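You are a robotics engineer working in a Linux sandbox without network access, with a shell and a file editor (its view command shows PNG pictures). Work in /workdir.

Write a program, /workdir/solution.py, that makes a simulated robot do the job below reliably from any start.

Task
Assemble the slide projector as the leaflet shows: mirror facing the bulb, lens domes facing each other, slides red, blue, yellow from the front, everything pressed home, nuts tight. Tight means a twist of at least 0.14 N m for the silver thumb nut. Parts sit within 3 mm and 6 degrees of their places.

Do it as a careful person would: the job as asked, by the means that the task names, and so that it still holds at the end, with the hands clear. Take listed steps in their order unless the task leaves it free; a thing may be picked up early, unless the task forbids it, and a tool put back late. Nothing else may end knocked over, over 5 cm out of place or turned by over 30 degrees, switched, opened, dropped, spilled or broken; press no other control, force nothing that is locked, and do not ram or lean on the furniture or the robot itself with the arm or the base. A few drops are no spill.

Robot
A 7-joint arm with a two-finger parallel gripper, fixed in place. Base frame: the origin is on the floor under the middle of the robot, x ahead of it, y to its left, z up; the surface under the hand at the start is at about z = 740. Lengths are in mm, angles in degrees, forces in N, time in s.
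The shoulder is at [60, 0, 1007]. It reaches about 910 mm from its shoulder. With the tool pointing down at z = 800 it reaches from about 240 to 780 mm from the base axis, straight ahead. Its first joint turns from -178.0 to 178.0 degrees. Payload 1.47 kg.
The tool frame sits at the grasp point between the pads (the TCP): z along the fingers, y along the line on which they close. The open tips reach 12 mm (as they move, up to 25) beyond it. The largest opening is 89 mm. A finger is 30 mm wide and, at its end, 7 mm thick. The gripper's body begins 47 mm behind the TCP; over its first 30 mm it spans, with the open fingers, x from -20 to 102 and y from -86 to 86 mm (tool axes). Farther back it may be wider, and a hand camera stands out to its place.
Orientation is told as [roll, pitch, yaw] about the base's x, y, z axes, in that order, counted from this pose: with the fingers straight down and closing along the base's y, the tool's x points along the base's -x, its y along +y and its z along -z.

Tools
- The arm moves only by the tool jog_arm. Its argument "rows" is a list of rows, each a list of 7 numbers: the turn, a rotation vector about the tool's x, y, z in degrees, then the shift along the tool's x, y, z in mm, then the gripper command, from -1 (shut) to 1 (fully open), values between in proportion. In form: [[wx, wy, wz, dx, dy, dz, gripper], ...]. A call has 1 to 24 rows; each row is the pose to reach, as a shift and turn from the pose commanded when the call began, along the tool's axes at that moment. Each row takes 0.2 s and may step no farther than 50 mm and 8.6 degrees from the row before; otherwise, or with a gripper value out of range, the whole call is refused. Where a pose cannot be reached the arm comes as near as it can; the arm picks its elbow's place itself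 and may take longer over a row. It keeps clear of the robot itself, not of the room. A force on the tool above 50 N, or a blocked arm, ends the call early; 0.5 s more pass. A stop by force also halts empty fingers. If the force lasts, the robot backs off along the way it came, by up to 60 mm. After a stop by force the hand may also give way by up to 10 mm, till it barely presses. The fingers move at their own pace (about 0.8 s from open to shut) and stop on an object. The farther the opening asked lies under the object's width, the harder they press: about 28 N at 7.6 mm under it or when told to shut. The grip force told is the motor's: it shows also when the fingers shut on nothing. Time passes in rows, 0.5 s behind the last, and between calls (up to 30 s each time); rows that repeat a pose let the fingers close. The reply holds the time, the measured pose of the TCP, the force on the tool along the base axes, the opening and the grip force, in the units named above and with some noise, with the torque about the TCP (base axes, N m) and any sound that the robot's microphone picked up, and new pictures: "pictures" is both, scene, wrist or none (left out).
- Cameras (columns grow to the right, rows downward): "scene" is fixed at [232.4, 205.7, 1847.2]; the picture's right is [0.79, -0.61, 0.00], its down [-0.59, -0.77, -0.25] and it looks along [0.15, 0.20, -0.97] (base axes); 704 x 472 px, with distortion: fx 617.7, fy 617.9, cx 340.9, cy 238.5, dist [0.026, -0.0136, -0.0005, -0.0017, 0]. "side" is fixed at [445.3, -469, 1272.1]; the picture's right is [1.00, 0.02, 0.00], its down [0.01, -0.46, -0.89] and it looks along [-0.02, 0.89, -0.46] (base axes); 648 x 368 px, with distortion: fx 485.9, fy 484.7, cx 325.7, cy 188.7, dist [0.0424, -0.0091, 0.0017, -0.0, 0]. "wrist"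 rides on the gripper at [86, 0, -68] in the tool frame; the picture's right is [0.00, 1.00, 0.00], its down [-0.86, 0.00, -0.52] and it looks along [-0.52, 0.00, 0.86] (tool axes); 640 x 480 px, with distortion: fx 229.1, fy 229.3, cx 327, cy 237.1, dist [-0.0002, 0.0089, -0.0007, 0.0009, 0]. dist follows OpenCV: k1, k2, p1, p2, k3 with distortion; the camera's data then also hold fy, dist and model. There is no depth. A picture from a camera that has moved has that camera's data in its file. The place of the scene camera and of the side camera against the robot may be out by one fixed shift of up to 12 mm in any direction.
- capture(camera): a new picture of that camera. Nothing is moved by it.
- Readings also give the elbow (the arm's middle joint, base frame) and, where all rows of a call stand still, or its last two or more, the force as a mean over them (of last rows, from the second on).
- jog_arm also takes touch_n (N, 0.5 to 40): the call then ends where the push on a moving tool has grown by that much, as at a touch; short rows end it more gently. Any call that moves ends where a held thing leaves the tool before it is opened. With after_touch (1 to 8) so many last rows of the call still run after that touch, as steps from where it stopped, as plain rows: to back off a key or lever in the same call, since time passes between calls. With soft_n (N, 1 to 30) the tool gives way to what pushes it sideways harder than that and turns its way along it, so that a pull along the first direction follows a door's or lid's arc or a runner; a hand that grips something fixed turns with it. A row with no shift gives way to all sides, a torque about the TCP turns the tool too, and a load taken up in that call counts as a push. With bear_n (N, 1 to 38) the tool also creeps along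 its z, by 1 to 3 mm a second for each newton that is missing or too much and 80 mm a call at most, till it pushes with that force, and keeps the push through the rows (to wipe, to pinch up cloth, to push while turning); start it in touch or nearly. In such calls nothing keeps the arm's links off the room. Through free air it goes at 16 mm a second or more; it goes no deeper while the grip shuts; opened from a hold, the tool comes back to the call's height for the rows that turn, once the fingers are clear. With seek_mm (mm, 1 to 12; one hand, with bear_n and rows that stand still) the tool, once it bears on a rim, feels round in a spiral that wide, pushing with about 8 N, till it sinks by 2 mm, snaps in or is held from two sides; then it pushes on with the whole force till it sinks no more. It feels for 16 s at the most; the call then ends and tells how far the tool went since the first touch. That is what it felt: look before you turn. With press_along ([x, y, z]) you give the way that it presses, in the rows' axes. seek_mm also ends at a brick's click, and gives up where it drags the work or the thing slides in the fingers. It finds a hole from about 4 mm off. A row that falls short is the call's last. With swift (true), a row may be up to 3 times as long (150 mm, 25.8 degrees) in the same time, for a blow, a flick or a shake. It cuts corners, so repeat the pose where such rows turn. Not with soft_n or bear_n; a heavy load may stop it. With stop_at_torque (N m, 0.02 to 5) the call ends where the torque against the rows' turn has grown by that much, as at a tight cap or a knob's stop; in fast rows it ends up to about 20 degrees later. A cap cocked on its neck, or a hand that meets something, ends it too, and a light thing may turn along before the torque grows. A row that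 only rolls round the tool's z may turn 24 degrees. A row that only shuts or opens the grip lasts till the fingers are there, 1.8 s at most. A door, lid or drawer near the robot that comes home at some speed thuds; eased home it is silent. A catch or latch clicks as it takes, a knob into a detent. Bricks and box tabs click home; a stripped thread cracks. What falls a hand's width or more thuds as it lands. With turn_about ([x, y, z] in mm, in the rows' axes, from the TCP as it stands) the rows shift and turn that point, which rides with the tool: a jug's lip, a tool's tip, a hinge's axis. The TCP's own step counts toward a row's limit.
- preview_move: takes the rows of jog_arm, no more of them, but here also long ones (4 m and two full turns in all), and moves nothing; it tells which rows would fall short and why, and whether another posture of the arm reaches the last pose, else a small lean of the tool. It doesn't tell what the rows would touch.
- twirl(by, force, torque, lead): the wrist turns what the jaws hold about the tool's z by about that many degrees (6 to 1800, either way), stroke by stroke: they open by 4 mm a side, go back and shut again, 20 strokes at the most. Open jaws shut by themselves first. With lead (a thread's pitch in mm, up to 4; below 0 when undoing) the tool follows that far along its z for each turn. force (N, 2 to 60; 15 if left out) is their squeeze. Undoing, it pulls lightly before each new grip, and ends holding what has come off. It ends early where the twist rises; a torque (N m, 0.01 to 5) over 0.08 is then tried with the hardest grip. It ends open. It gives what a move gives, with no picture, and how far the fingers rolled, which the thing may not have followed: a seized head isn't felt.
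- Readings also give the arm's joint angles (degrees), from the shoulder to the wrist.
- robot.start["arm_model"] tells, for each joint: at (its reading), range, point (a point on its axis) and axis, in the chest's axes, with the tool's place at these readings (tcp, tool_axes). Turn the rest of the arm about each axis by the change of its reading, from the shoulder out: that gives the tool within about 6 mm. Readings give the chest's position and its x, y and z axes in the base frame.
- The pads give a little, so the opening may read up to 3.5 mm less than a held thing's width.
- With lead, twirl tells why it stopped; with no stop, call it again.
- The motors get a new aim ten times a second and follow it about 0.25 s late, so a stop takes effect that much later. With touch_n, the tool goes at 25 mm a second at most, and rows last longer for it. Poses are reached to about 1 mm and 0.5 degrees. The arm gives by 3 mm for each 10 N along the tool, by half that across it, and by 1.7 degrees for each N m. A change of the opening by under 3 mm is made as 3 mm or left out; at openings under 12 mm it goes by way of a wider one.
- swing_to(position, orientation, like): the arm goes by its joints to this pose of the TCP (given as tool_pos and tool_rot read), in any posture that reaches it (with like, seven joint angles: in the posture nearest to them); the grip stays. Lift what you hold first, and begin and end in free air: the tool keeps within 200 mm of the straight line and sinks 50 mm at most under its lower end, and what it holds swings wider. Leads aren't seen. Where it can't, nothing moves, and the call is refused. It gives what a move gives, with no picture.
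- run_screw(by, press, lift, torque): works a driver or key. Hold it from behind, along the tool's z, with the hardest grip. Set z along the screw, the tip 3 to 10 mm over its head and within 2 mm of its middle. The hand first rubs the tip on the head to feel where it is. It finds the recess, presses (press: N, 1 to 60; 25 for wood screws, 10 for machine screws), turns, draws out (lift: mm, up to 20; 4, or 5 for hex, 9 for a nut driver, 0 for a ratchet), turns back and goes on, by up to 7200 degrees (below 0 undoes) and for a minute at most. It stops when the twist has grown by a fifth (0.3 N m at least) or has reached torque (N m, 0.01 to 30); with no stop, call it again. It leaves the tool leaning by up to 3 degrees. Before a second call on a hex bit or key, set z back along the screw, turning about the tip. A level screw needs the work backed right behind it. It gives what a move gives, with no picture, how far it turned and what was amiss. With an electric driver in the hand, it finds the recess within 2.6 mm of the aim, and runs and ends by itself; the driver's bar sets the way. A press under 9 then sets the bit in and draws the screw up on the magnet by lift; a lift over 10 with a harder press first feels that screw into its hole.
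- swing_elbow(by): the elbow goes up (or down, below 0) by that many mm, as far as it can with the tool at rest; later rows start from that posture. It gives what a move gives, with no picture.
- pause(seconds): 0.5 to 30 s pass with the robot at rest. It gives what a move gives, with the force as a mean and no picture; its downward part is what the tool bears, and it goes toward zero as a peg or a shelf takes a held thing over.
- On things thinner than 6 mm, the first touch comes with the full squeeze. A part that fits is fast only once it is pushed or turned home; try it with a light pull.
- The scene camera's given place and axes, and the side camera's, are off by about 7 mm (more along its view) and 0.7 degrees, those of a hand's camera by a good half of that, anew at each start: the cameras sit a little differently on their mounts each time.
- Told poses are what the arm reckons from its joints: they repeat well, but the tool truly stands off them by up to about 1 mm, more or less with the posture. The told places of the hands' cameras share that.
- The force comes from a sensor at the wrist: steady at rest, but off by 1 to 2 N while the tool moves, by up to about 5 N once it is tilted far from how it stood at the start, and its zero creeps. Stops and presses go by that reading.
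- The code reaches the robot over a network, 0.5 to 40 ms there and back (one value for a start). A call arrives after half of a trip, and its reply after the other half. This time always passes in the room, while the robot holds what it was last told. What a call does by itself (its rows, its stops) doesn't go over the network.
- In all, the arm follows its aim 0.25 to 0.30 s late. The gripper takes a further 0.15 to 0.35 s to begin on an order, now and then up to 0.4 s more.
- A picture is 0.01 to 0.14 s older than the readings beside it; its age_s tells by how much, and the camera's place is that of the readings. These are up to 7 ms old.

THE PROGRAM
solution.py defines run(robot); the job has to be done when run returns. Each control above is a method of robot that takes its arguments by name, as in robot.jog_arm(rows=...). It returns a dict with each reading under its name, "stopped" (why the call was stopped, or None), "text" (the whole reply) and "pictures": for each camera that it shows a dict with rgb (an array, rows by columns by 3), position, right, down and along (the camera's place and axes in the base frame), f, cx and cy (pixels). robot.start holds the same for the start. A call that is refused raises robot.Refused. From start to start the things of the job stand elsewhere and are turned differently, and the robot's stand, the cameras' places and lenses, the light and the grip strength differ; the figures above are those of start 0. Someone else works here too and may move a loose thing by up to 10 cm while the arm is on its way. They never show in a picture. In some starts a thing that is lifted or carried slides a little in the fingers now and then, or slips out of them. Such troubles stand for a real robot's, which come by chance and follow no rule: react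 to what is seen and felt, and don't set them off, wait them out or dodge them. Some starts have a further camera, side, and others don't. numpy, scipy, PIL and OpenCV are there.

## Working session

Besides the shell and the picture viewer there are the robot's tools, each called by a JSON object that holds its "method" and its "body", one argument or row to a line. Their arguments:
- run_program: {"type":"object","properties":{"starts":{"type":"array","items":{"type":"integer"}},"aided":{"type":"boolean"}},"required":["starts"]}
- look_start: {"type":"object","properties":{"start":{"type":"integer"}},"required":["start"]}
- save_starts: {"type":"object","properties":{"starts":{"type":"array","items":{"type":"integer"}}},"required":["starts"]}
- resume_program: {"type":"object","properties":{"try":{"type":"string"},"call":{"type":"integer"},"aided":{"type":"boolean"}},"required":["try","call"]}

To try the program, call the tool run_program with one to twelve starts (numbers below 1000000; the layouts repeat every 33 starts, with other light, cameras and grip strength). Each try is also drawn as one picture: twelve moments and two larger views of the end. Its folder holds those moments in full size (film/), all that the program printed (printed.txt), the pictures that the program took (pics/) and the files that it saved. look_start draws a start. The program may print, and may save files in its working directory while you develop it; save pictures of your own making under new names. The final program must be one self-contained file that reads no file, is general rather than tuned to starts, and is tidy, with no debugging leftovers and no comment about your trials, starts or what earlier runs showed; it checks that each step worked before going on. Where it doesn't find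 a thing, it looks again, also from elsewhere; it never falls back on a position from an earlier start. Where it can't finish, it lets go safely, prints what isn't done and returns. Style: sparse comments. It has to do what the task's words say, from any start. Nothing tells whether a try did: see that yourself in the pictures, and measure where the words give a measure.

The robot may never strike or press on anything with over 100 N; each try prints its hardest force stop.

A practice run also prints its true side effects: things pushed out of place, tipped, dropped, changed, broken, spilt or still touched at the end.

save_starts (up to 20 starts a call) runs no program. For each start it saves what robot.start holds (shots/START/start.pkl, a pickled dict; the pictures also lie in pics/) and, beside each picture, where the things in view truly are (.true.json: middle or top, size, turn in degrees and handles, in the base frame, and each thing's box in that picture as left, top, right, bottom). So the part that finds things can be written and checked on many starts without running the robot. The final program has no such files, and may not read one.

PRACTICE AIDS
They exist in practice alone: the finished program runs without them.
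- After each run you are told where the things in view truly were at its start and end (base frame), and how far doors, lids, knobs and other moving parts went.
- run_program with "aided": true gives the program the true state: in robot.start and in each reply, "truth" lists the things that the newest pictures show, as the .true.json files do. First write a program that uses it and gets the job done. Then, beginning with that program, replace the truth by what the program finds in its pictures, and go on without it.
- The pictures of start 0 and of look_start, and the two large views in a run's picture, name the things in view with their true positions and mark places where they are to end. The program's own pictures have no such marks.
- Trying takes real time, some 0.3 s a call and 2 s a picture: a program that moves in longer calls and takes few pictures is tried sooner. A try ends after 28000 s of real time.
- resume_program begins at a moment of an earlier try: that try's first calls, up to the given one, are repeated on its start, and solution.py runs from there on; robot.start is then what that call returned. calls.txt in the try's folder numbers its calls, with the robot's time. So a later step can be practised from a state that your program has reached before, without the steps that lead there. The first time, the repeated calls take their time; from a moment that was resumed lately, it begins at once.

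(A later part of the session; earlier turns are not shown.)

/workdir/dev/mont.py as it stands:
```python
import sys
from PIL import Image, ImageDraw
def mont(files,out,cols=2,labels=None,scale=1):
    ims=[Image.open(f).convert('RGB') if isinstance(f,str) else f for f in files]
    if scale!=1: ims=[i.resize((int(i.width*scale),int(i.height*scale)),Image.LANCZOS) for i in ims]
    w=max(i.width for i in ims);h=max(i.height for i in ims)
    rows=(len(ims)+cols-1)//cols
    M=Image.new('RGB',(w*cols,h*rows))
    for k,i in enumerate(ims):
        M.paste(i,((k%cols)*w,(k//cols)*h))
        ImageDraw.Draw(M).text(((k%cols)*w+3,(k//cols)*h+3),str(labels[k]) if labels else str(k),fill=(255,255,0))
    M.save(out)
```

View /tmp/a.png

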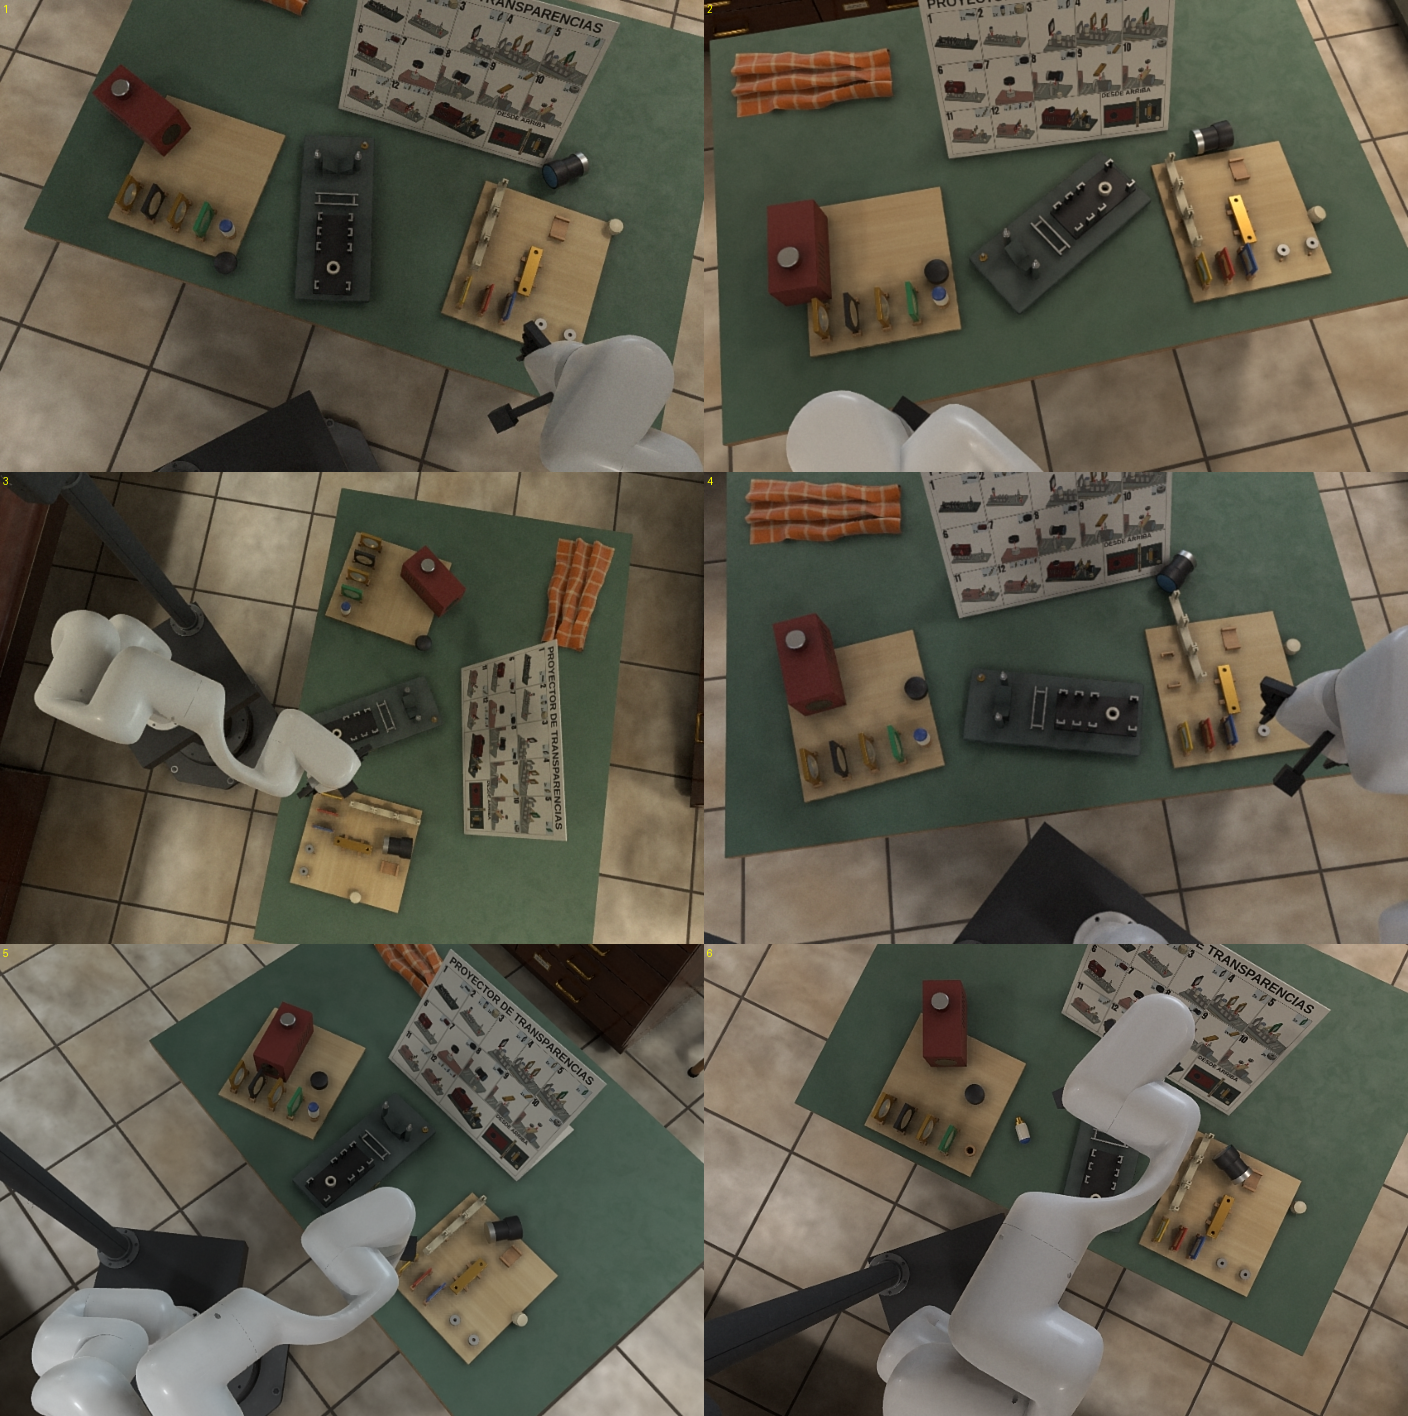

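View /tmp/b.png

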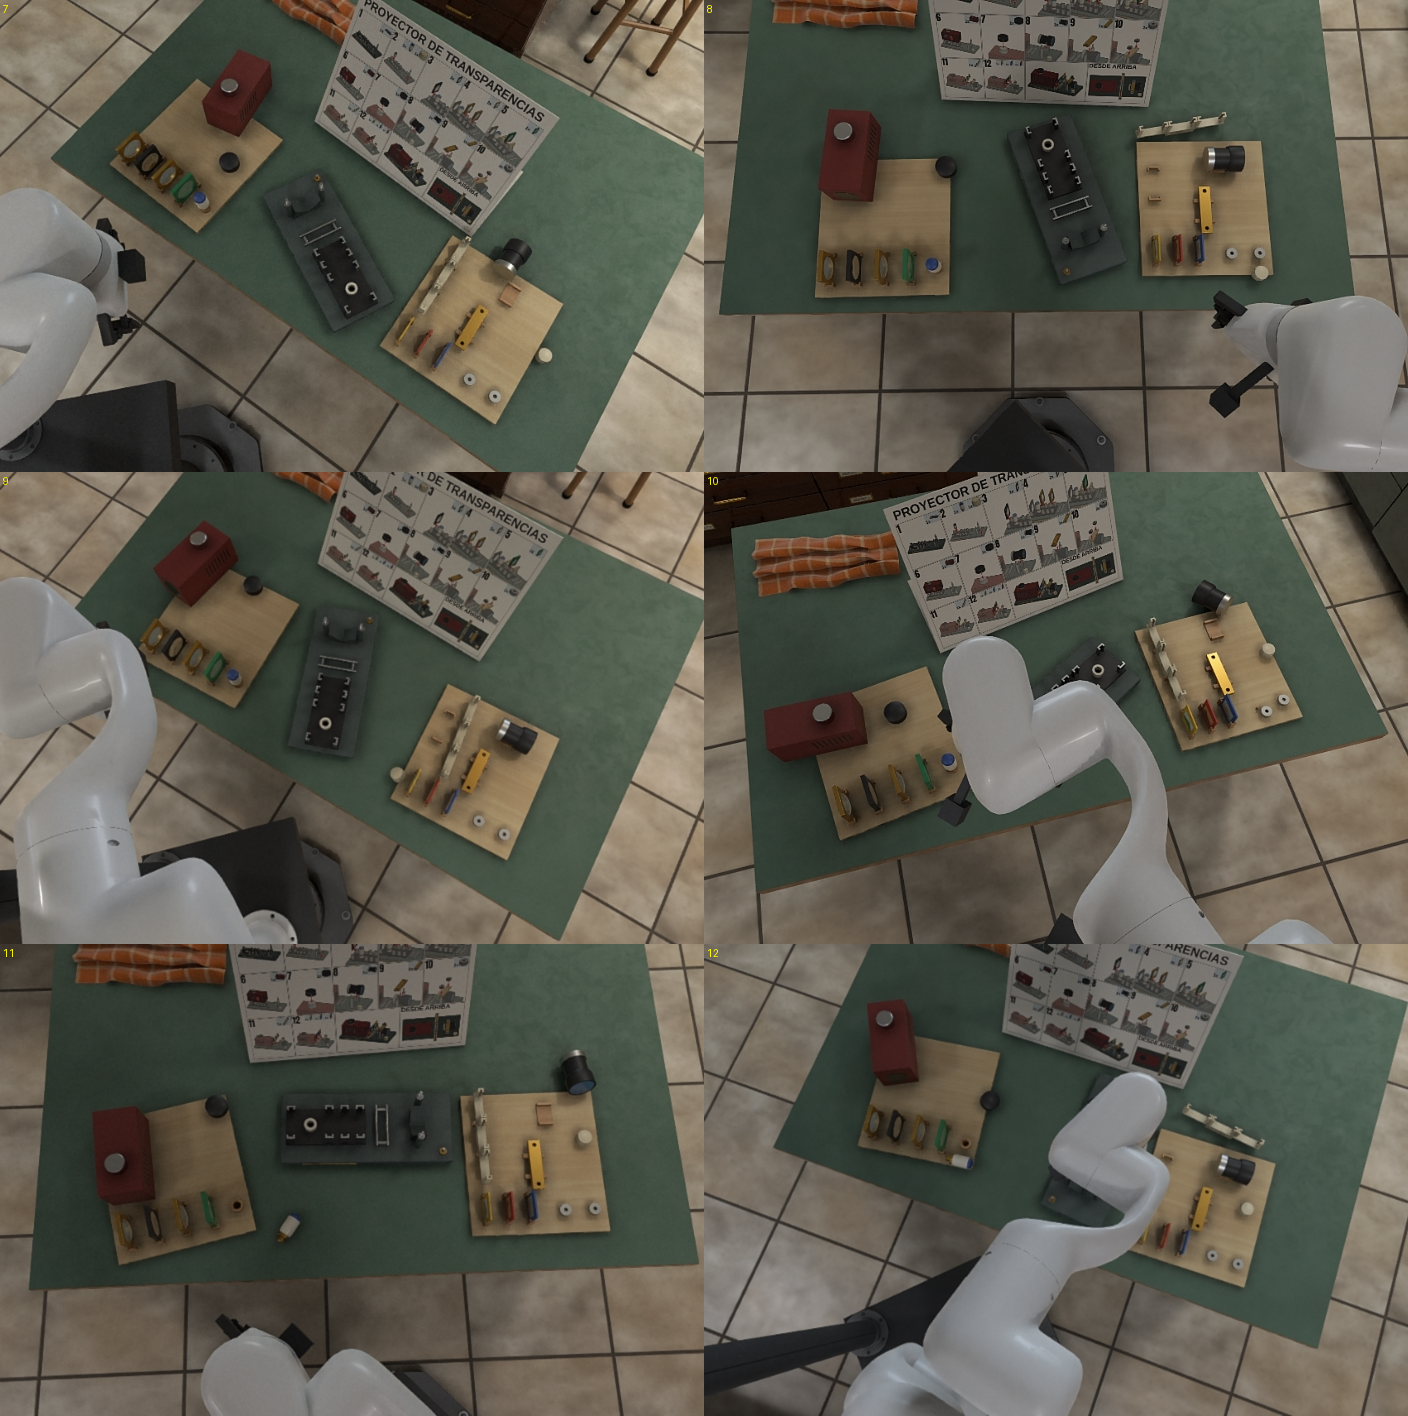

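```bash
cd /workdir; cat > dev/tr.py <<'E'
import json,glob
def truth(i):
    out={}
    for c in ['scene','side','wrist']:
        try: t=json.load(open(f'/workdir/shots/{i}/pics/000_{c}.true.json'))
        except Exception: continue
        for x in t['things']:
            out.setdefault((x['name'],tuple(x['centre'])),x)
    return list(out.values())
E
python3 -c "
import sys; sys.path.insert(0,'dev')
from tr import truth
import numpy as np
names=['projector bed','red lamp house','cream slide carrier','black lens barrel','projector bulb','black chimney cowl','cream tilt knob']
for n in names:
    print(n)
    s=''
    for i in range(34):
        for x in truth(i):
            if x['name']==n: s+=f\"{i}:{[int(a) for a in x['centre']]} r{int(np.hypot(*x['centre'][:2]))} y{int(x['yaw'])} t{x['tilt']} | \"
    print(s)
keys=set()
for i in range(40):
    for x in truth(i): keys|=set(x.keys()); keys.add(x['name'])
print(keys)
"
python3 -c "
import sys; sys.path.insert(0,'dev')
from mont import mont
mont([f'shots/{i}/pics/000_scene.png' for i in range(13,25)],'/tmp/a.png',3,list(range(13,25)),0.85)
mont([f'shots/{i}/pics/000_scene.png' for i in range(25,37)],'/tmp/b.png',3,list(range(25,37)),0.85)
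"
```

```text
projector bed
0:[444, 421, 788] r611 y-34 t0 | 1:[346, 476, 788] r588 y61 t0 | 2:[556, 467, 788] r726 y165 t0 | 3:[402, 419, 788] r580 y75 t0 | 4:[330, 321, 788] r460 y122 t0 | 5:[401, 438, 788] r593 y49 t0 | 6:[414, 267, 788] r492 y57 t0 | 7:[501, 416, 788] r651 y107 t0 | 8:[504, 417, 788] r654 y-116 t0 | 9:[314, 470, 788] r565 y65 t0 | 10:[483, 406, 788] r630 y165 t0 | 11:[444, 553, 788] r709 y-47 t0 | 12:[485, 314, 788] r577 y-139 t0 | 13:[341, 397, 788] r523 y156 t0 | 14:[413, 467, 788] r623 y-24 t0 | 15:[443, 396, 788] r594 y39 t0 | 16:[311, 354, 788] r471 y-44 t0 | 17:[415, 362, 788] r550 y-133 t0 | 18:[356, 343, 788] r494 y40 t0 | 19:[486, 307, 788] r574 y-135 t0 | 20:[421, 440, 788] r608 y30 t0 | 21:[363, 416, 788] r552 y-29 t0 | 22:[445, 395, 788] r595 y29 t0 | 23:[429, 324, 788] r537 y-153 t0 | 24:[432, 490, 788] r653 y-98 t0 | 25:[373, 301, 788] r479 y97 t0 | 26:[327, 437, 788] r545 y96 t0 | 27:[422, 448, 788] r615 y-135 t0 | 28:[446, 334, 788] r557 y51 t0 | 29:[452, 367, 788] r582 y-43 t0 | 30:[395, 300, 788] r496 y28 t0 | 31:[442, 349, 788] r563 y-157 t0 | 32:[299, 374, 788] r478 y8 t0 | 33:[444, 421, 788] r611 y-34 t0 | 
red lamp house
0:[217, 828, 795] r855 y143 t5 | 1:[109, 818, 796] r825 y-67 t5 | 2:[266, 808, 797] r850 y43 t0 | 3:[193, 746, 797] r770 y5 t0 | 4:[125, 716, 797] r726 y-126 t0 | 5:[186, 687, 797] r711 y-108 t0 | 6:[179, 620, 797] r645 y-108 t0 | 7:[375, 780, 796] r865 y55 t5 | 8:[267, 757, 797] r802 y-138 t0 | 9:[87, 787, 795] r791 y-143 t6 | 10:[210, 765, 797] r793 y135 t0 | 11:[100, 828, 797] r834 y52 t0 | 12:[180, 703, 797] r725 y-107 t0 | 13:[79, 775, 796] r779 y93 t5 | 14:[190, 792, 797] r814 y-109 t0 | 15:[152, 797, 795] r811 y75 t6 | 16:[126, 746, 795] r756 y-76 t6 | 17:[264, 679, 795] r728 y107 t6 | 18:[139, 688, 794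] r701 y142 t5 | 19:[224, 662, 797] r698 y178 t0 | 20:[233, 709, 797] r746 y-115 t0 | 21:[189, 776, 797] r798 y-119 t0 | 22:[237, 784, 794] r819 y39 t5 | 23:[121, 710, 797] r720 y112 t0 | 24:[129, 816, 797] r826 y172 t0 | 25:[199, 683, 796] r711 y74 t5 | 26:[74, 813, 797] r816 y-168 t0 | 27:[184, 826, 795] r846 y105 t5 | 28:[102, 656, 797] r663 y-30 t0 | 29:[128, 671, 797] r683 y-1 t0 | 30:[224, 673, 795] r709 y104 t5 | 31:[231, 726, 795] r761 y-68 t5 | 32:[25, 686, 797] r686 y-145 t0 | 33:[217, 828, 795] r855 y143 t5 | 
cream slide carrier
0:[691, 278, 770] r744 y-42 t0 | 1:[587, 329, 770] r672 y-48 t0 | 2:[714, 311, 770] r778 y-45 t0 | 3:[601, 304, 770] r673 y-50 t0 | 4:[591, 209, 770] r626 y141 t0 | 5:[607, 291, 770] r673 y-42 t0 | 6:[564, 170, 770] r589 y-45 t0 | 7:[714, 311, 770] r778 y-45 t0 | 8:[767, 354, 761] r844 y54 t0 | 9:[526, 284, 770] r597 y141 t0 | 10:[675, 276, 770] r729 y-43 t0 | 11:[573, 382, 770] r688 y-45 t0 | 12:[739, 247, 761] r779 y37 t0 | 13:[556, 270, 770] r618 y-47 t0 | 14:[573, 311, 770] r651 y-45 t0 | 15:[631, 310, 770] r703 y20 t0 | 16:[541, 244, 770] r593 y124 t0 | 17:[634, 212, 770] r668 y-50 t0 | 18:[653, 259, 761] r702 y25 t0 | 19:[608, 205, 770] r641 y-45 t0 | 20:[603, 268, 770] r659 y-49 t0 | 21:[571, 311, 770] r650 y-45 t0 | 22:[619, 274, 770] r676 y-49 t0 | 23:[704, 282, 761] r758 y-123 t0 | 24:[598, 338, 770] r686 y-46 t0 | 25:[608, 147, 770] r625 y134 t0 | 26:[512, 315, 770] r601 y-44 t0 | 27:[563, 301, 770] r638 y-43 t0 | 28:[584, 239, 770] r631 y-42 t0 | 29:[608, 205, 770] r641 y-45 t0 | 30:[661, 251, 761] r707 y-125 t0 | 31:[671, 243, 770] r713 y-88 t0 | 32:[515, 242, 770] r569 y-53 t0 | 33:[691, 278, 770] r744 y-42 t0 | 
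black lens barrel
0:[785, 251, 774] r824 y-44 t4 | 1:[771, 358, 764] r850 y177 t146 | 2:[858, 328, 765] r918 y-42 t2 | 3:[683, 283, 774] r739 y47 t2 | 4:[694, 301, 765] r756 y179 t122 | 5:[708, 291, 774] r765 y17 t17 | 6:[649, 157, 774] r667 y112 t2 | 7:[852, 319, 770] r909 y42 t7 | 8:[768, 248, 774] r807 y-46 t4 | 9:[630, 258, 774] r680 y-43 t4 | 10:[853, 256, 770] r890 y82 t7 | 11:[792, 332, 769] r858 y-130 t124 | 12:[712, 156, 774] r728 y-44 t4 | 13:[687, 271, 771] r738 y-150 t14 | 14:[697, 248, 774] r739 y-46 t4 | 15:[725, 206, 774] r753 y-42 t4 | 16:[669, 264, 765] r719 y-153 t75 | 17:[779, 210, 770] r806 y62 t7 | 18:[662, 123, 774] r673 y-37 t4 | 19:[836, 176, 765] r854 y-116 t150 | 20:[720, 301, 770] r780 y-123 t13 | 21:[697, 358, 765] r783 y-57 t2 | 22:[716, 257, 774] r760 y-180 t2 | 23:[697, 177, 774] r719 y-46 t4 | 24:[751, 383, 765] r843 y154 t2 | 25:[710, 106, 774] r717 y-48 t4 | 26:[596, 303, 774] r668 y128 t2 | 27:[713, 348, 765] r793 y148 t2 | 28:[702, 257, 770] r747 y56 t15 | 29:[783, 197, 769] r807 y34 t7 | 30:[688, 103, 774] r695 y-45 t4 | 31:[738, 142, 774] r751 y-42 t4 | 32:[686, 282, 764] r741 y-8 t168 | 33:[785, 251, 774] r824 y-44 t4 | 
projector bulb
0:[238, 532, 780] r582 y-45 t0 | 1:[157, 535, 780] r557 y-47 t0 | 2:[333, 565, 780] r655 y-46 t0 | 3:[123, 522, 780] r536 y-55 t0 | 4:[146, 472, 780] r494 y-37 t0 | 5:[275, 521, 780] r589 y-21 t0 | 6:[260, 368, 752] r450 y-2 t90 | 7:[271, 544, 780] r607 y-48 t0 | 8:[232, 493, 780] r544 y-44 t0 | 9:[114, 513, 780] r525 y-43 t0 | 10:[279, 520, 780] r590 y-36 t0 | 11:[208, 529, 752] r568 y-80 t90 | 12:[205, 413, 761] r461 y-129 t90 | 13:[70, 483, 761] r488 y-138 t90 | 14:[176, 546, 780] r573 y-42 t0 | 15:[175, 495, 780] r525 y-49 t0 | 16:[49, 464, 780] r466 y-53 t0 | 17:[230, 405, 780] r465 y-36 t0 | 18:[145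, 386, 780] r412 y-51 t0 | 19:[215, 421, 761] r472 y-71 t90 | 20:[196, 498, 761] r535 y19 t90 | 21:[125, 539, 780] r553 y-50 t0 | 22:[162, 481, 780] r507 y-57 t0 | 23:[129, 473, 780] r490 y-51 t0 | 24:[191, 582, 780] r612 y-35 t0 | 25:[159, 389, 780] r420 y-46 t0 | 26:[103, 535, 761] r544 y81 t91 | 27:[156, 528, 780] r550 y-46 t0 | 28:[196, 436, 780] r478 y-41 t0 | 29:[185, 446, 780] r482 y-43 t0 | 30:[262, 412, 752] r488 y169 t90 | 31:[220, 394, 752] r451 y-59 t90 | 32:[68, 452, 780] r457 y-46 t0 | 33:[238, 532, 780] r582 y-45 t0 | 
black chimney cowl
0:[65, 702, 756] r705 y67 t16 | 1:[126, 486, 756] r502 y161 t17 | 2:[370, 604, 759] r708 y51 t0 | 3:[307, 640, 757] r709 y-15 t21 | 4:[211, 548, 759] r587 y140 t0 | 5:[276, 613, 759] r672 y152 t0 | 6:[189, 471, 759] r507 y-153 t0 | 7:[332, 635, 759] r716 y-33 t0 | 8:[382, 624, 759] r731 y-4 t0 | 9:[192, 722, 759] r747 y107 t0 | 10:[313, 672, 759] r741 y-173 t0 | 11:[283, 788, 759] r837 y107 t0 | 12:[317, 509, 758] r599 y73 t24 | 13:[149, 550, 759] r569 y-42 t0 | 14:[156, 657, 759] r675 y-136 t0 | 15:[222, 558, 759] r600 y97 t0 | 16:[19, 628, 759] r628 y26 t0 | 17:[377, 577, 756] r689 y-116 t16 | 18:[194, 466, 759] r504 y19 t0 | 19:[296, 530, 759] r607 y-171 t0 | 20:[360, 634, 755] r729 y-61 t13 | 21:[304, 674, 756] r739 y-107 t17 | 22:[213, 494, 759] r537 y-153 t0 | 23:[303, 625, 756] r694 y-145 t18 | 24:[256, 678, 759] r724 y107 t0 | 25:[323, 547, 757] r635 y-135 t21 | 26:[206, 642, 759] r674 y104 t0 | 27:[102, 683, 759] r690 y-112 t0 | 28:[285, 533, 759] r604 y82 t0 | 29:[336, 615, 758] r700 y-104 t23 | 30:[108, 560, 759] r570 y57 t0 | 31:[278, 497, 759] r569 y-128 t0 | 32:[109, 549, 759] r559 y-156 t0 | 33:[65, 702, 756] r705 y67 t16 | 
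cream tilt knob
0:[751, 106, 758] r758 y89 t0 | 1:[795, 223, 758] r825 y106 t0 | 2:[829, 97, 754] r834 y-161 t23 | 3:[723, 132, 758] r734 y-121 t0 | 4:[704, 42, 749] r705 y-13 t0 | 5:[751, 111, 755] r759 y-84 t33 | 6:[758, 29, 749] r758 y148 t0 | 7:[866, 131, 749] r875 y-42 t0 | 8:[653, 50, 758] r654 y-137 t0 | 9:[385, 244, 754] r455 y-140 t29 | 10:[805, 111, 758] r812 y-148 t0 | 11:[703, 243, 758] r743 y-5 t0 | 12:[701, 72, 758] r704 y-63 t0 | 13:[727, 165, 758] r745 y-103 t0 | 14:[697, 129, 758] r708 y-103 t0 | 15:[781, 165, 758] r798 y152 t0 | 16:[607, 59, 758] r609 y141 t0 | 17:[483, 59, 749] r486 y-131 t0 | 18:[594, -98, 758] r602 y-58 t0 | 19:[765, 89, 758] r770 y105 t0 | 20:[806, 144, 755] r818 y39 t35 | 21:[722, 164, 758] r740 y-27 t0 | 22:[774, 215, 758] r803 y-150 t0 | 23:[618, 65, 758] r621 y57 t0 | 24:[770, 271, 758] r816 y-72 t0 | 25:[676, -56, 754] r678 y-131 t27 | 26:[455, 85, 749] r462 y-92 t0 | 27:[750, 163, 754] r767 y-159 t24 | 28:[482, 59, 749] r485 y13 t0 | 29:[777, 35, 749] r777 y42 t0 | 30:[721, -13, 749] r721 y161 t0 | 31:[790, 57, 755] r792 y-124 t31 | 32:[564, 24, 758] r564 y-14 t0 | 33:[751, 106, 758] r758 y89 t0 | 
{'blue glass slide', 'red glass slide', 'yellow glass slide', 'box', 'condenser lens', 'cream slide carrier', 'silver thumb nut', 'centre', 'size', 'projector bed', 'projector bulb', 'foot_top_z', 'black lens barrel', 'cream tilt knob', 'green heat filter', 'tilt', 'red lamp house', 'yaw', 'brass strap', 'black-framed mirror', 'name', 'black chimney cowl'}
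```

View /tmp/a.png

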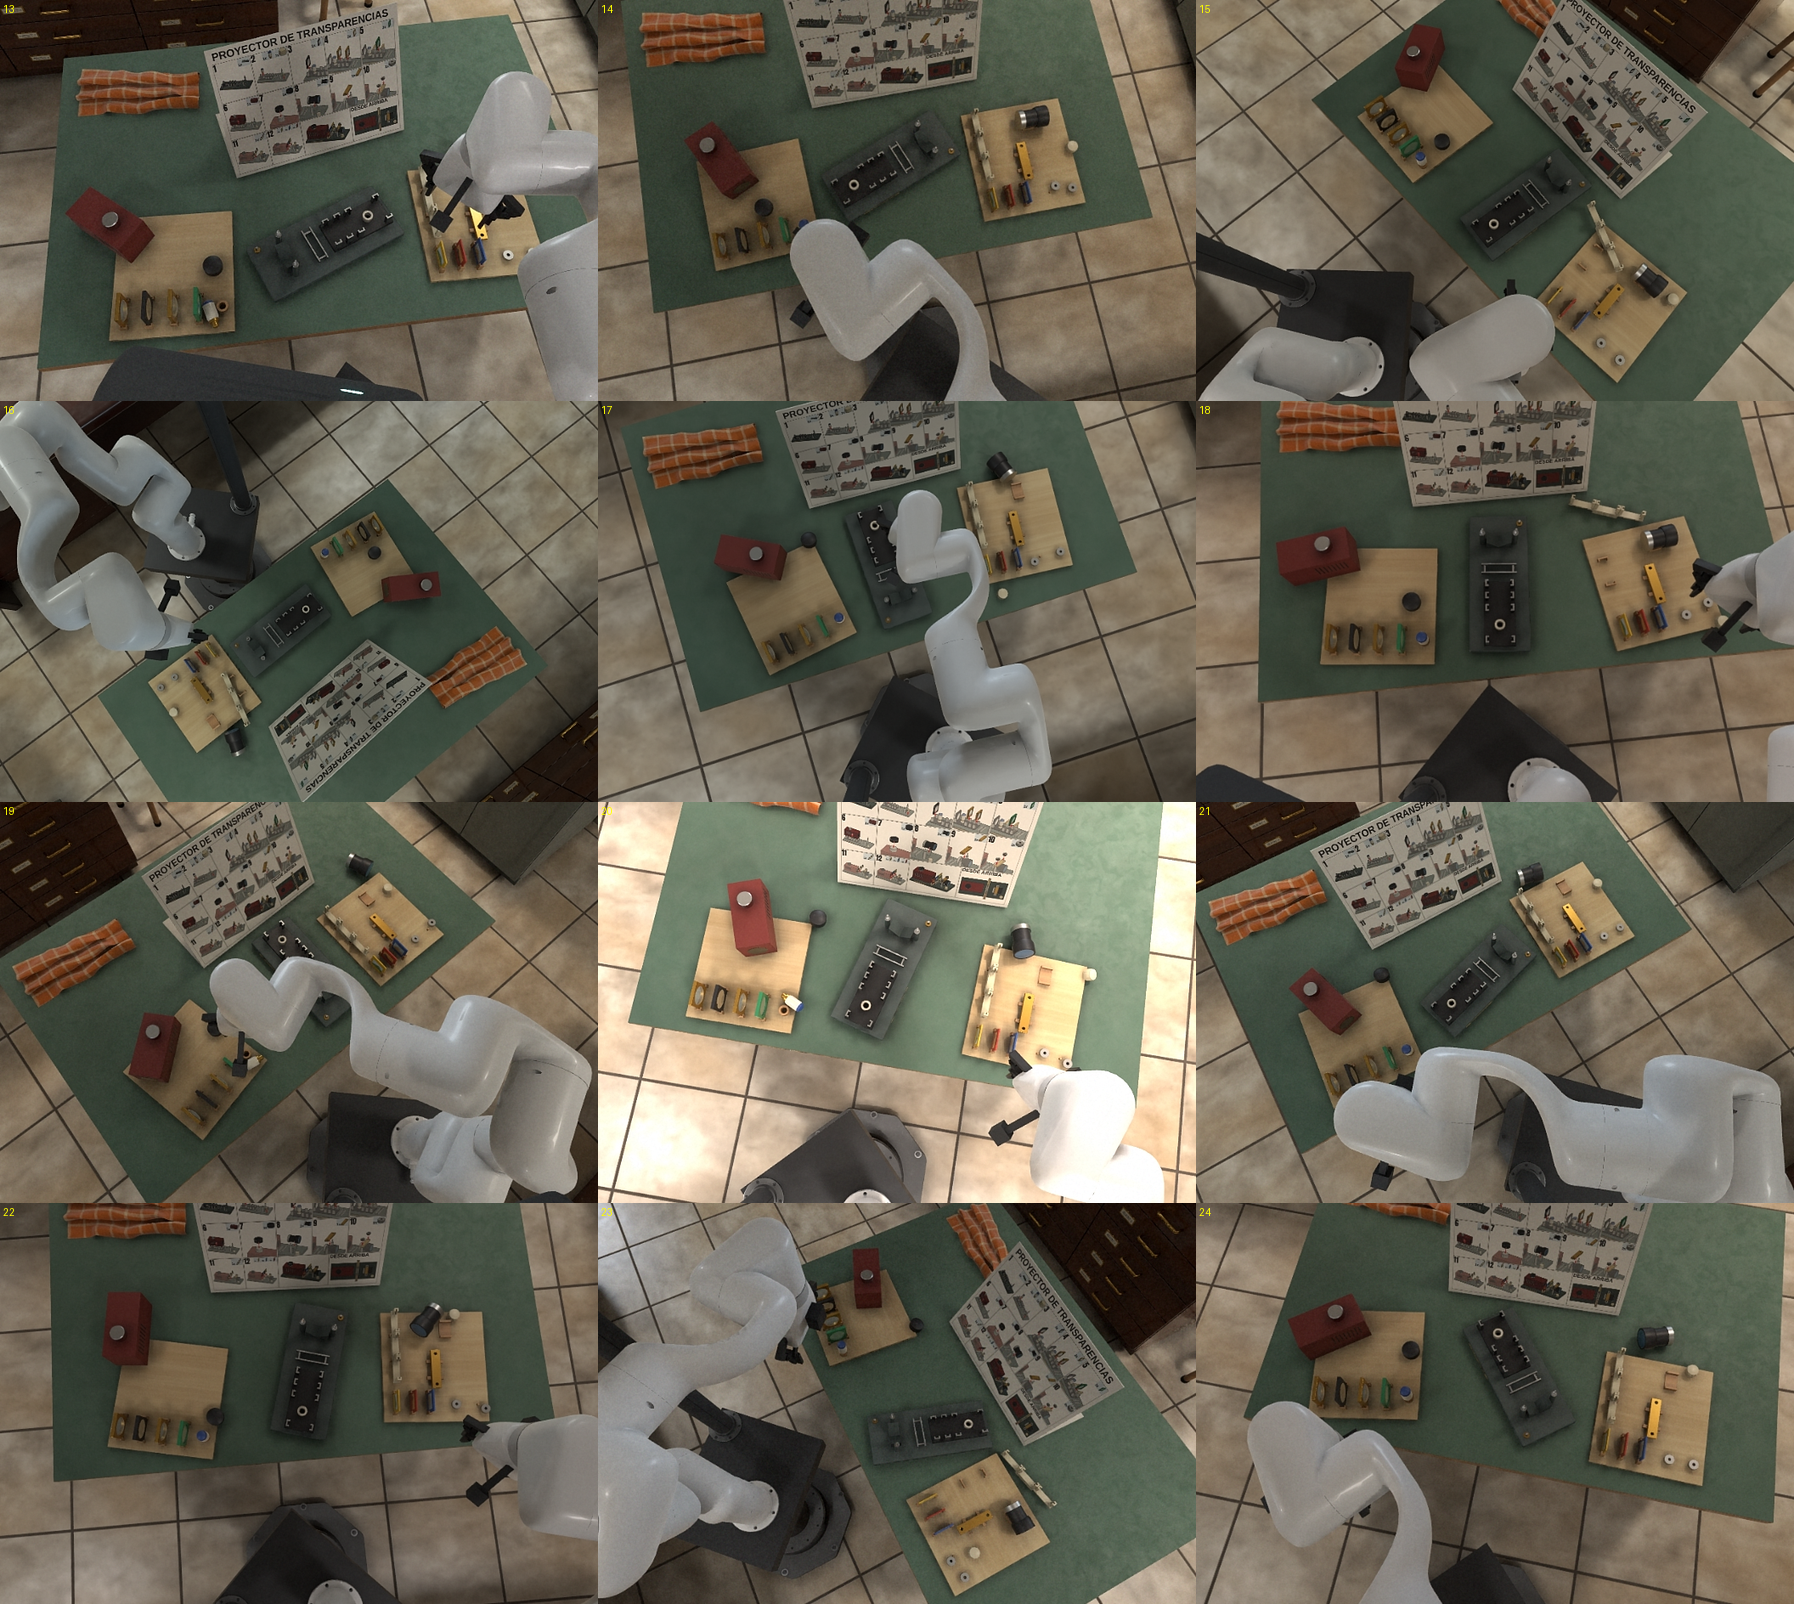

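View /tmp/b.png

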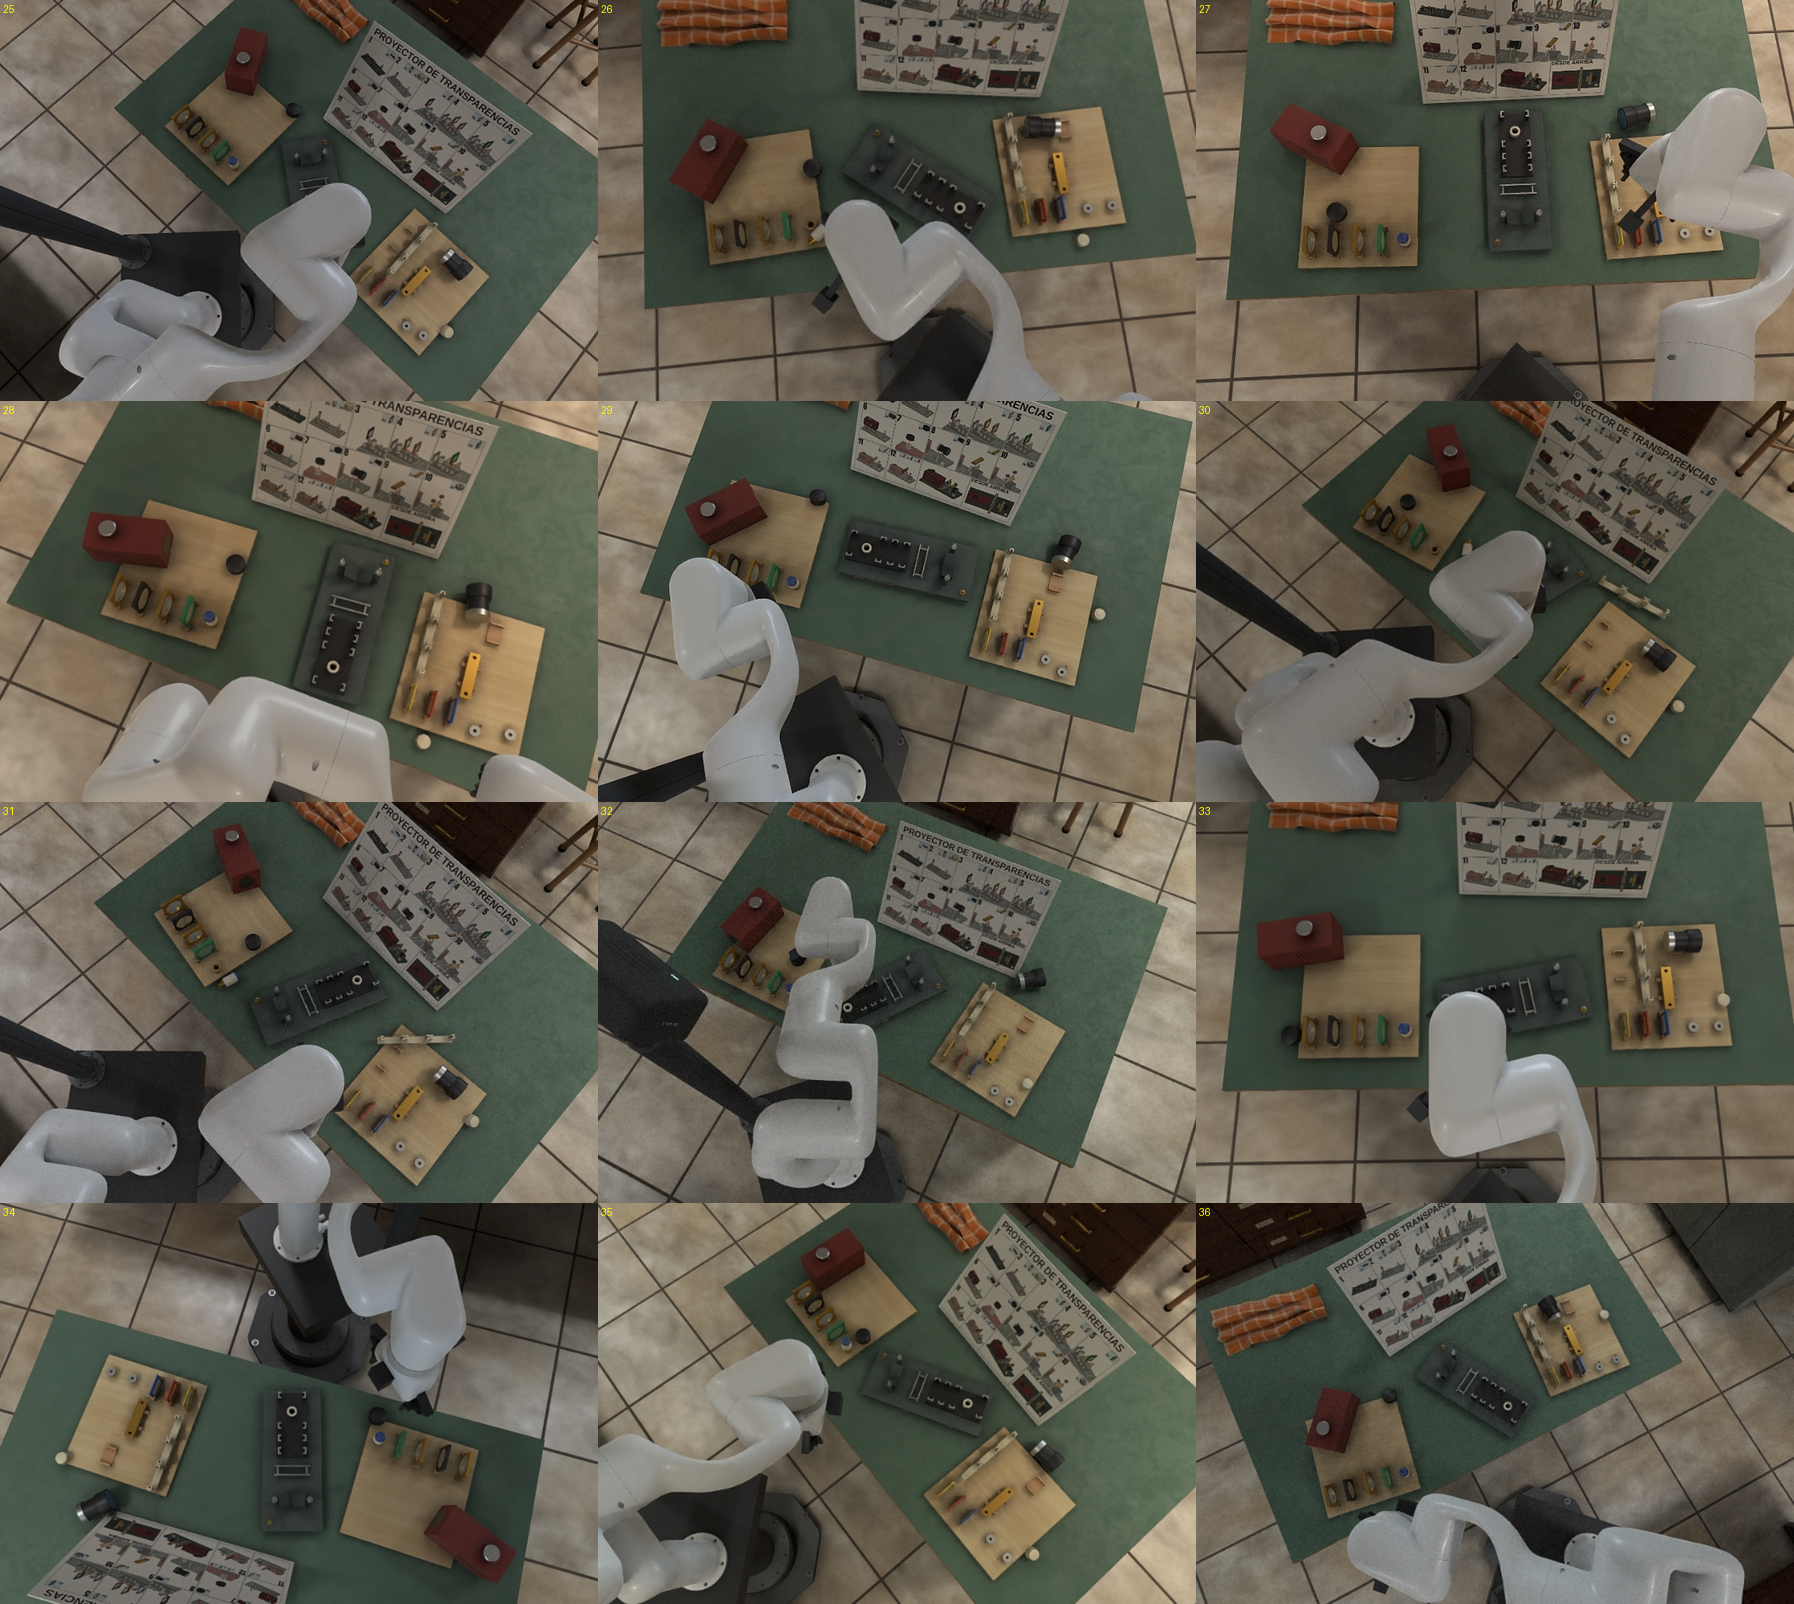

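```bash
cd /workdir; cat > dev/lib0.py <<'E'
import numpy as np, cv2, pickle, time
from scipy.spatial.transform import Rotation as Rot
R0=np.diag([-1.,1,-1])
def rpy2R(r): return Rot.from_euler('xyz',r,degrees=True).as_matrix()@R0
def R2rpy(R): return Rot.from_matrix(R@R0).as_euler('xyz',degrees=True)
def Rz(a): return Rot.from_euler('z',a,degrees=True).as_matrix()
def Ry(a): return Rot.from_euler('y',a,degrees=True).as_matrix()
def Rx(a): return Rot.from_euler('x',a,degrees=True).as_matrix()
CAMP=np.array([86.,0,-68]); 
def look_pose(target,dist,az,el):
    # camera looks at target from elevation el, heading az
    R=Rz(az)@Ry(el-58.86)@R0
    along=R@np.array([-0.5171,0,0.8559])
    c=np.array(target,float)-dist*along
    return c-R@CAMP,R
class Arm:
    def __init__(s,robot):
        s.r=robot; s.last=robot.start; s.g=1.0; s.n=0; s.shots=[]
    @property
    def p(s): return np.array(s.last['tool_pos'])
    @property
    def R(s): return rpy2R(s.last['tool_rot'])
    def swing(s,p,R,like=None):
        kw={} if like is None else dict(like=like)
        try:
            s.last=s.r.swing_to(position=[float(x) for x in p],orientation=[float(x) for x in R2rpy(R)],**kw)
        except s.r.Refused as e:
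            print('refused',e); return False
        return True
    def snap(s,tag,cam='wrist'):
        r=s.r.capture(camera=cam)
        pic=r['pictures'][cam]
        s.shots.append(dict(tag=tag,pic=pic,p=s.p,R=s.R,q=s.last['joint angles'],truth=r.get('truth')))
        return r
    def save(s): pickle.dump(s.shots,open('shots.pkl','wb'))
E
cat dev/lib0.py > solution.py; cat >> solution.py <<'E'
def run(robot):
    a=Arm(robot)
    print(robot.start.keys())
    print([m for m in dir(robot) if not m.startswith('_')])
    r=robot.capture(camera='scene'); print(r['text'], r.keys())
    bed=np.array([444,421,770.])
    def view(tag,t,d,az,el):
        p,R=look_pose(t,d,az,el)
        if a.swing(p,R):
            print(tag,np.round(p),a.last['tool_pos'],a.last['joint angles'],a.last['t'],a.last['stopped'])
            a.snap(tag)
    view('bed',bed,260,56,80)
    print(a.last['text'])
    view('leaf',[640,590,850],330,45,45)
    for k,(dx,dy) in enumerate([(-90,60),(0,0),(90,-60)]):
        view('bed%d'%k,bed+[dx,dy,0],190,56,65)
        view('bedb%d'%k,bed+[dx,dy,0],190,56,88)
    view('bede',bed,220,146,70)
    view('bedf',bed,220,-34,70)
    a.save()
E
```

```text
(no output)
```

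{"method": "run_program", "body": {
  "starts": [0],
  "aided": true
}}

```text
start 0: the program ran to its end; ended at 20 s after 18 calls; force stops 0; side effects: none; picture: runs/003_start0/film.png
truly, at the start (base frame, mm): projector bed middle [444.0, 421.0, 788.0], turned -34.0 degrees; black-framed mirror middle [134.0, 636.0, 779.0], turned -45.0 degrees; condenser lens middle [101.0, 670.0, 779.0], turned -45.0 degrees; condenser lens middle [172.0, 599.0, 779.0], turned -45.0 degrees; green heat filter middle [205.0, 566.0, 779.0], turned -45.0 degrees; red lamp house middle [217.0, 828.0, 795.0], turned 143.0 degrees; cream slide carrier middle [691.0, 278.0, 770.0], turned -42.0 degrees; red glass slide middle [591.0, 189.0, 774.0], turned -44.0 degrees; blue glass slide middle [620.0, 161.0, 774.0], turned -44.0 degrees; yellow glass slide middle [562.0, 217.0, 774.0], turned -44.0 degrees; black lens barrel middle [785.0, 251.0, 774.0], turned -44.0 degrees; brass strap middle [690.0, 205.0, 761.0], turned -44.0 degrees; projector bulb middle [238.0, 532.0, 780.0], turned -45.0 degrees; black chimney cowl middle [65.0, 702.0, 756.0], turned 67.0 degrees; cream tilt knob middle [751.0, 106.0, 758.0], turned 89.0 degrees; silver thumb nut middle [663.0, 113.0, 755.0], turned -44.0 degrees
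truly, at the end (base frame, mm): projector bed middle [444.0, 421.0, 788.0], turned -34.0 degrees; black-framed mirror middle [134.0, 636.0, 779.0], turned -45.0 degrees; condenser lens middle [101.0, 670.0, 779.0], turned -45.0 degrees; condenser lens middle [172.0, 599.0, 779.0], turned -45.0 degrees; green heat filter middle [205.0, 566.0, 779.0], turned -45.0 degrees; red lamp house middle [217.0, 828.0, 795.0], turned 143.0 degrees; cream slide carrier middle [691.0, 278.0, 770.0], turned -42.0 degrees; red glass slide middle [591.0, 189.0, 774.0], turned -44.0 degrees; blue glass slide middle [620.0, 161.0, 774.0], turned -44.0 degrees; yellow glass slide middle [562.0, 217.0, 774.0], turned -44.0 degrees; black lens barrel middle [785.0, 251.0, 774.0], turned -44.0 degrees; brass strap middle [690.0, 205.0, 761.0], turned -44.0 degrees; projector bulb middle [238.0, 532.0, 780.0], turned -45.0 degrees; black chimney cowl middle [65.0, 702.0, 756.0], turned 67.0 degrees; cream tilt knob middle [751.0, 106.0, 758.0], turned 89.0 degrees; silver thumb nut middle [663.0, 113.0, 755.0], turned -44.0 degrees
dict_keys(['stopped', 'text', 't', 'tool_pos', 'tool_rot', 'contact_force', 'wrist_torque', 'grip_width', 'finger_force', 'joint angles', 'elbow', 'chest position', 'chest axes', 'truth', 'pictures', 'arm_model'])
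['Refused', 'start']
taken dict_keys(['stopped', 'text', 'taken', 'truth', 'pictures'])
bed [450. 430. 932.] [449.8, 429.6, 931.4] [28.6, 52.6, 43.6, 52.8, -31.0, 106.0, -173.8] 2.3 None
t: 2.3
tool_pos: [449.8, 429.6, 931.4]
tool_rot: [0.1, 21.2, 56.1]
contact_force: [1.7, 0.1, 0.8]
wrist_torque: [0.02, 0.22, -0.07]
grip_width: 88.8
finger_force: 0.1
joint angles: [28.6, 52.6, 43.6, 52.8, -31.0, 106.0, -173.8]
elbow: [267.0, 154.0, 1155.0]
chest position: [-0.1, -0.0, 1007.1]
chest axes: [[1.0, -0.0001, 0.0], [0.0001, 1.0, 0.0], [0.0, 0.0, 1.0]]
leaf [ 546.  496. 1038.] [545.5, 495.5, 1038.6] [12.3, 67.0, 98.5, 55.1, -81.1, 97.2, -154.7] 4.1 None
bed0 [353. 479. 865.] [353.0, 479.1, 864.9] [5.4, 75.4, 92.4, 89.9, -71.3, 97.1, -139.7] 5.7 None
refused it found no way there; nothing moved
bed1 [443. 419. 865.] [442.2, 420.6, 865.4] [-3.8, 72.6, 89.5, 88.2, -69.5, 95.5, -151.5] 7.5 None
refused it found no way there; nothing moved
bed2 [533. 359. 865.] [532.0, 359.6, 866.2] [-8.7, 70.2, 84.9, 80.8, -67.8, 94.3, -165.0] 8.6 None
refused it found no way there; nothing moved
bede [447. 419. 893.] [447.3, 418.5, 893.4] [31.8, 24.0, 22.4, 100.1, -23.7, 59.1, 99.1] 15.2 None
bedf [441. 423. 893.] [441.0, 423.1, 893.1] [4.5, 33.5, 48.8, 96.9, -15.4, 61.8, -90.1] 19.7 None
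```

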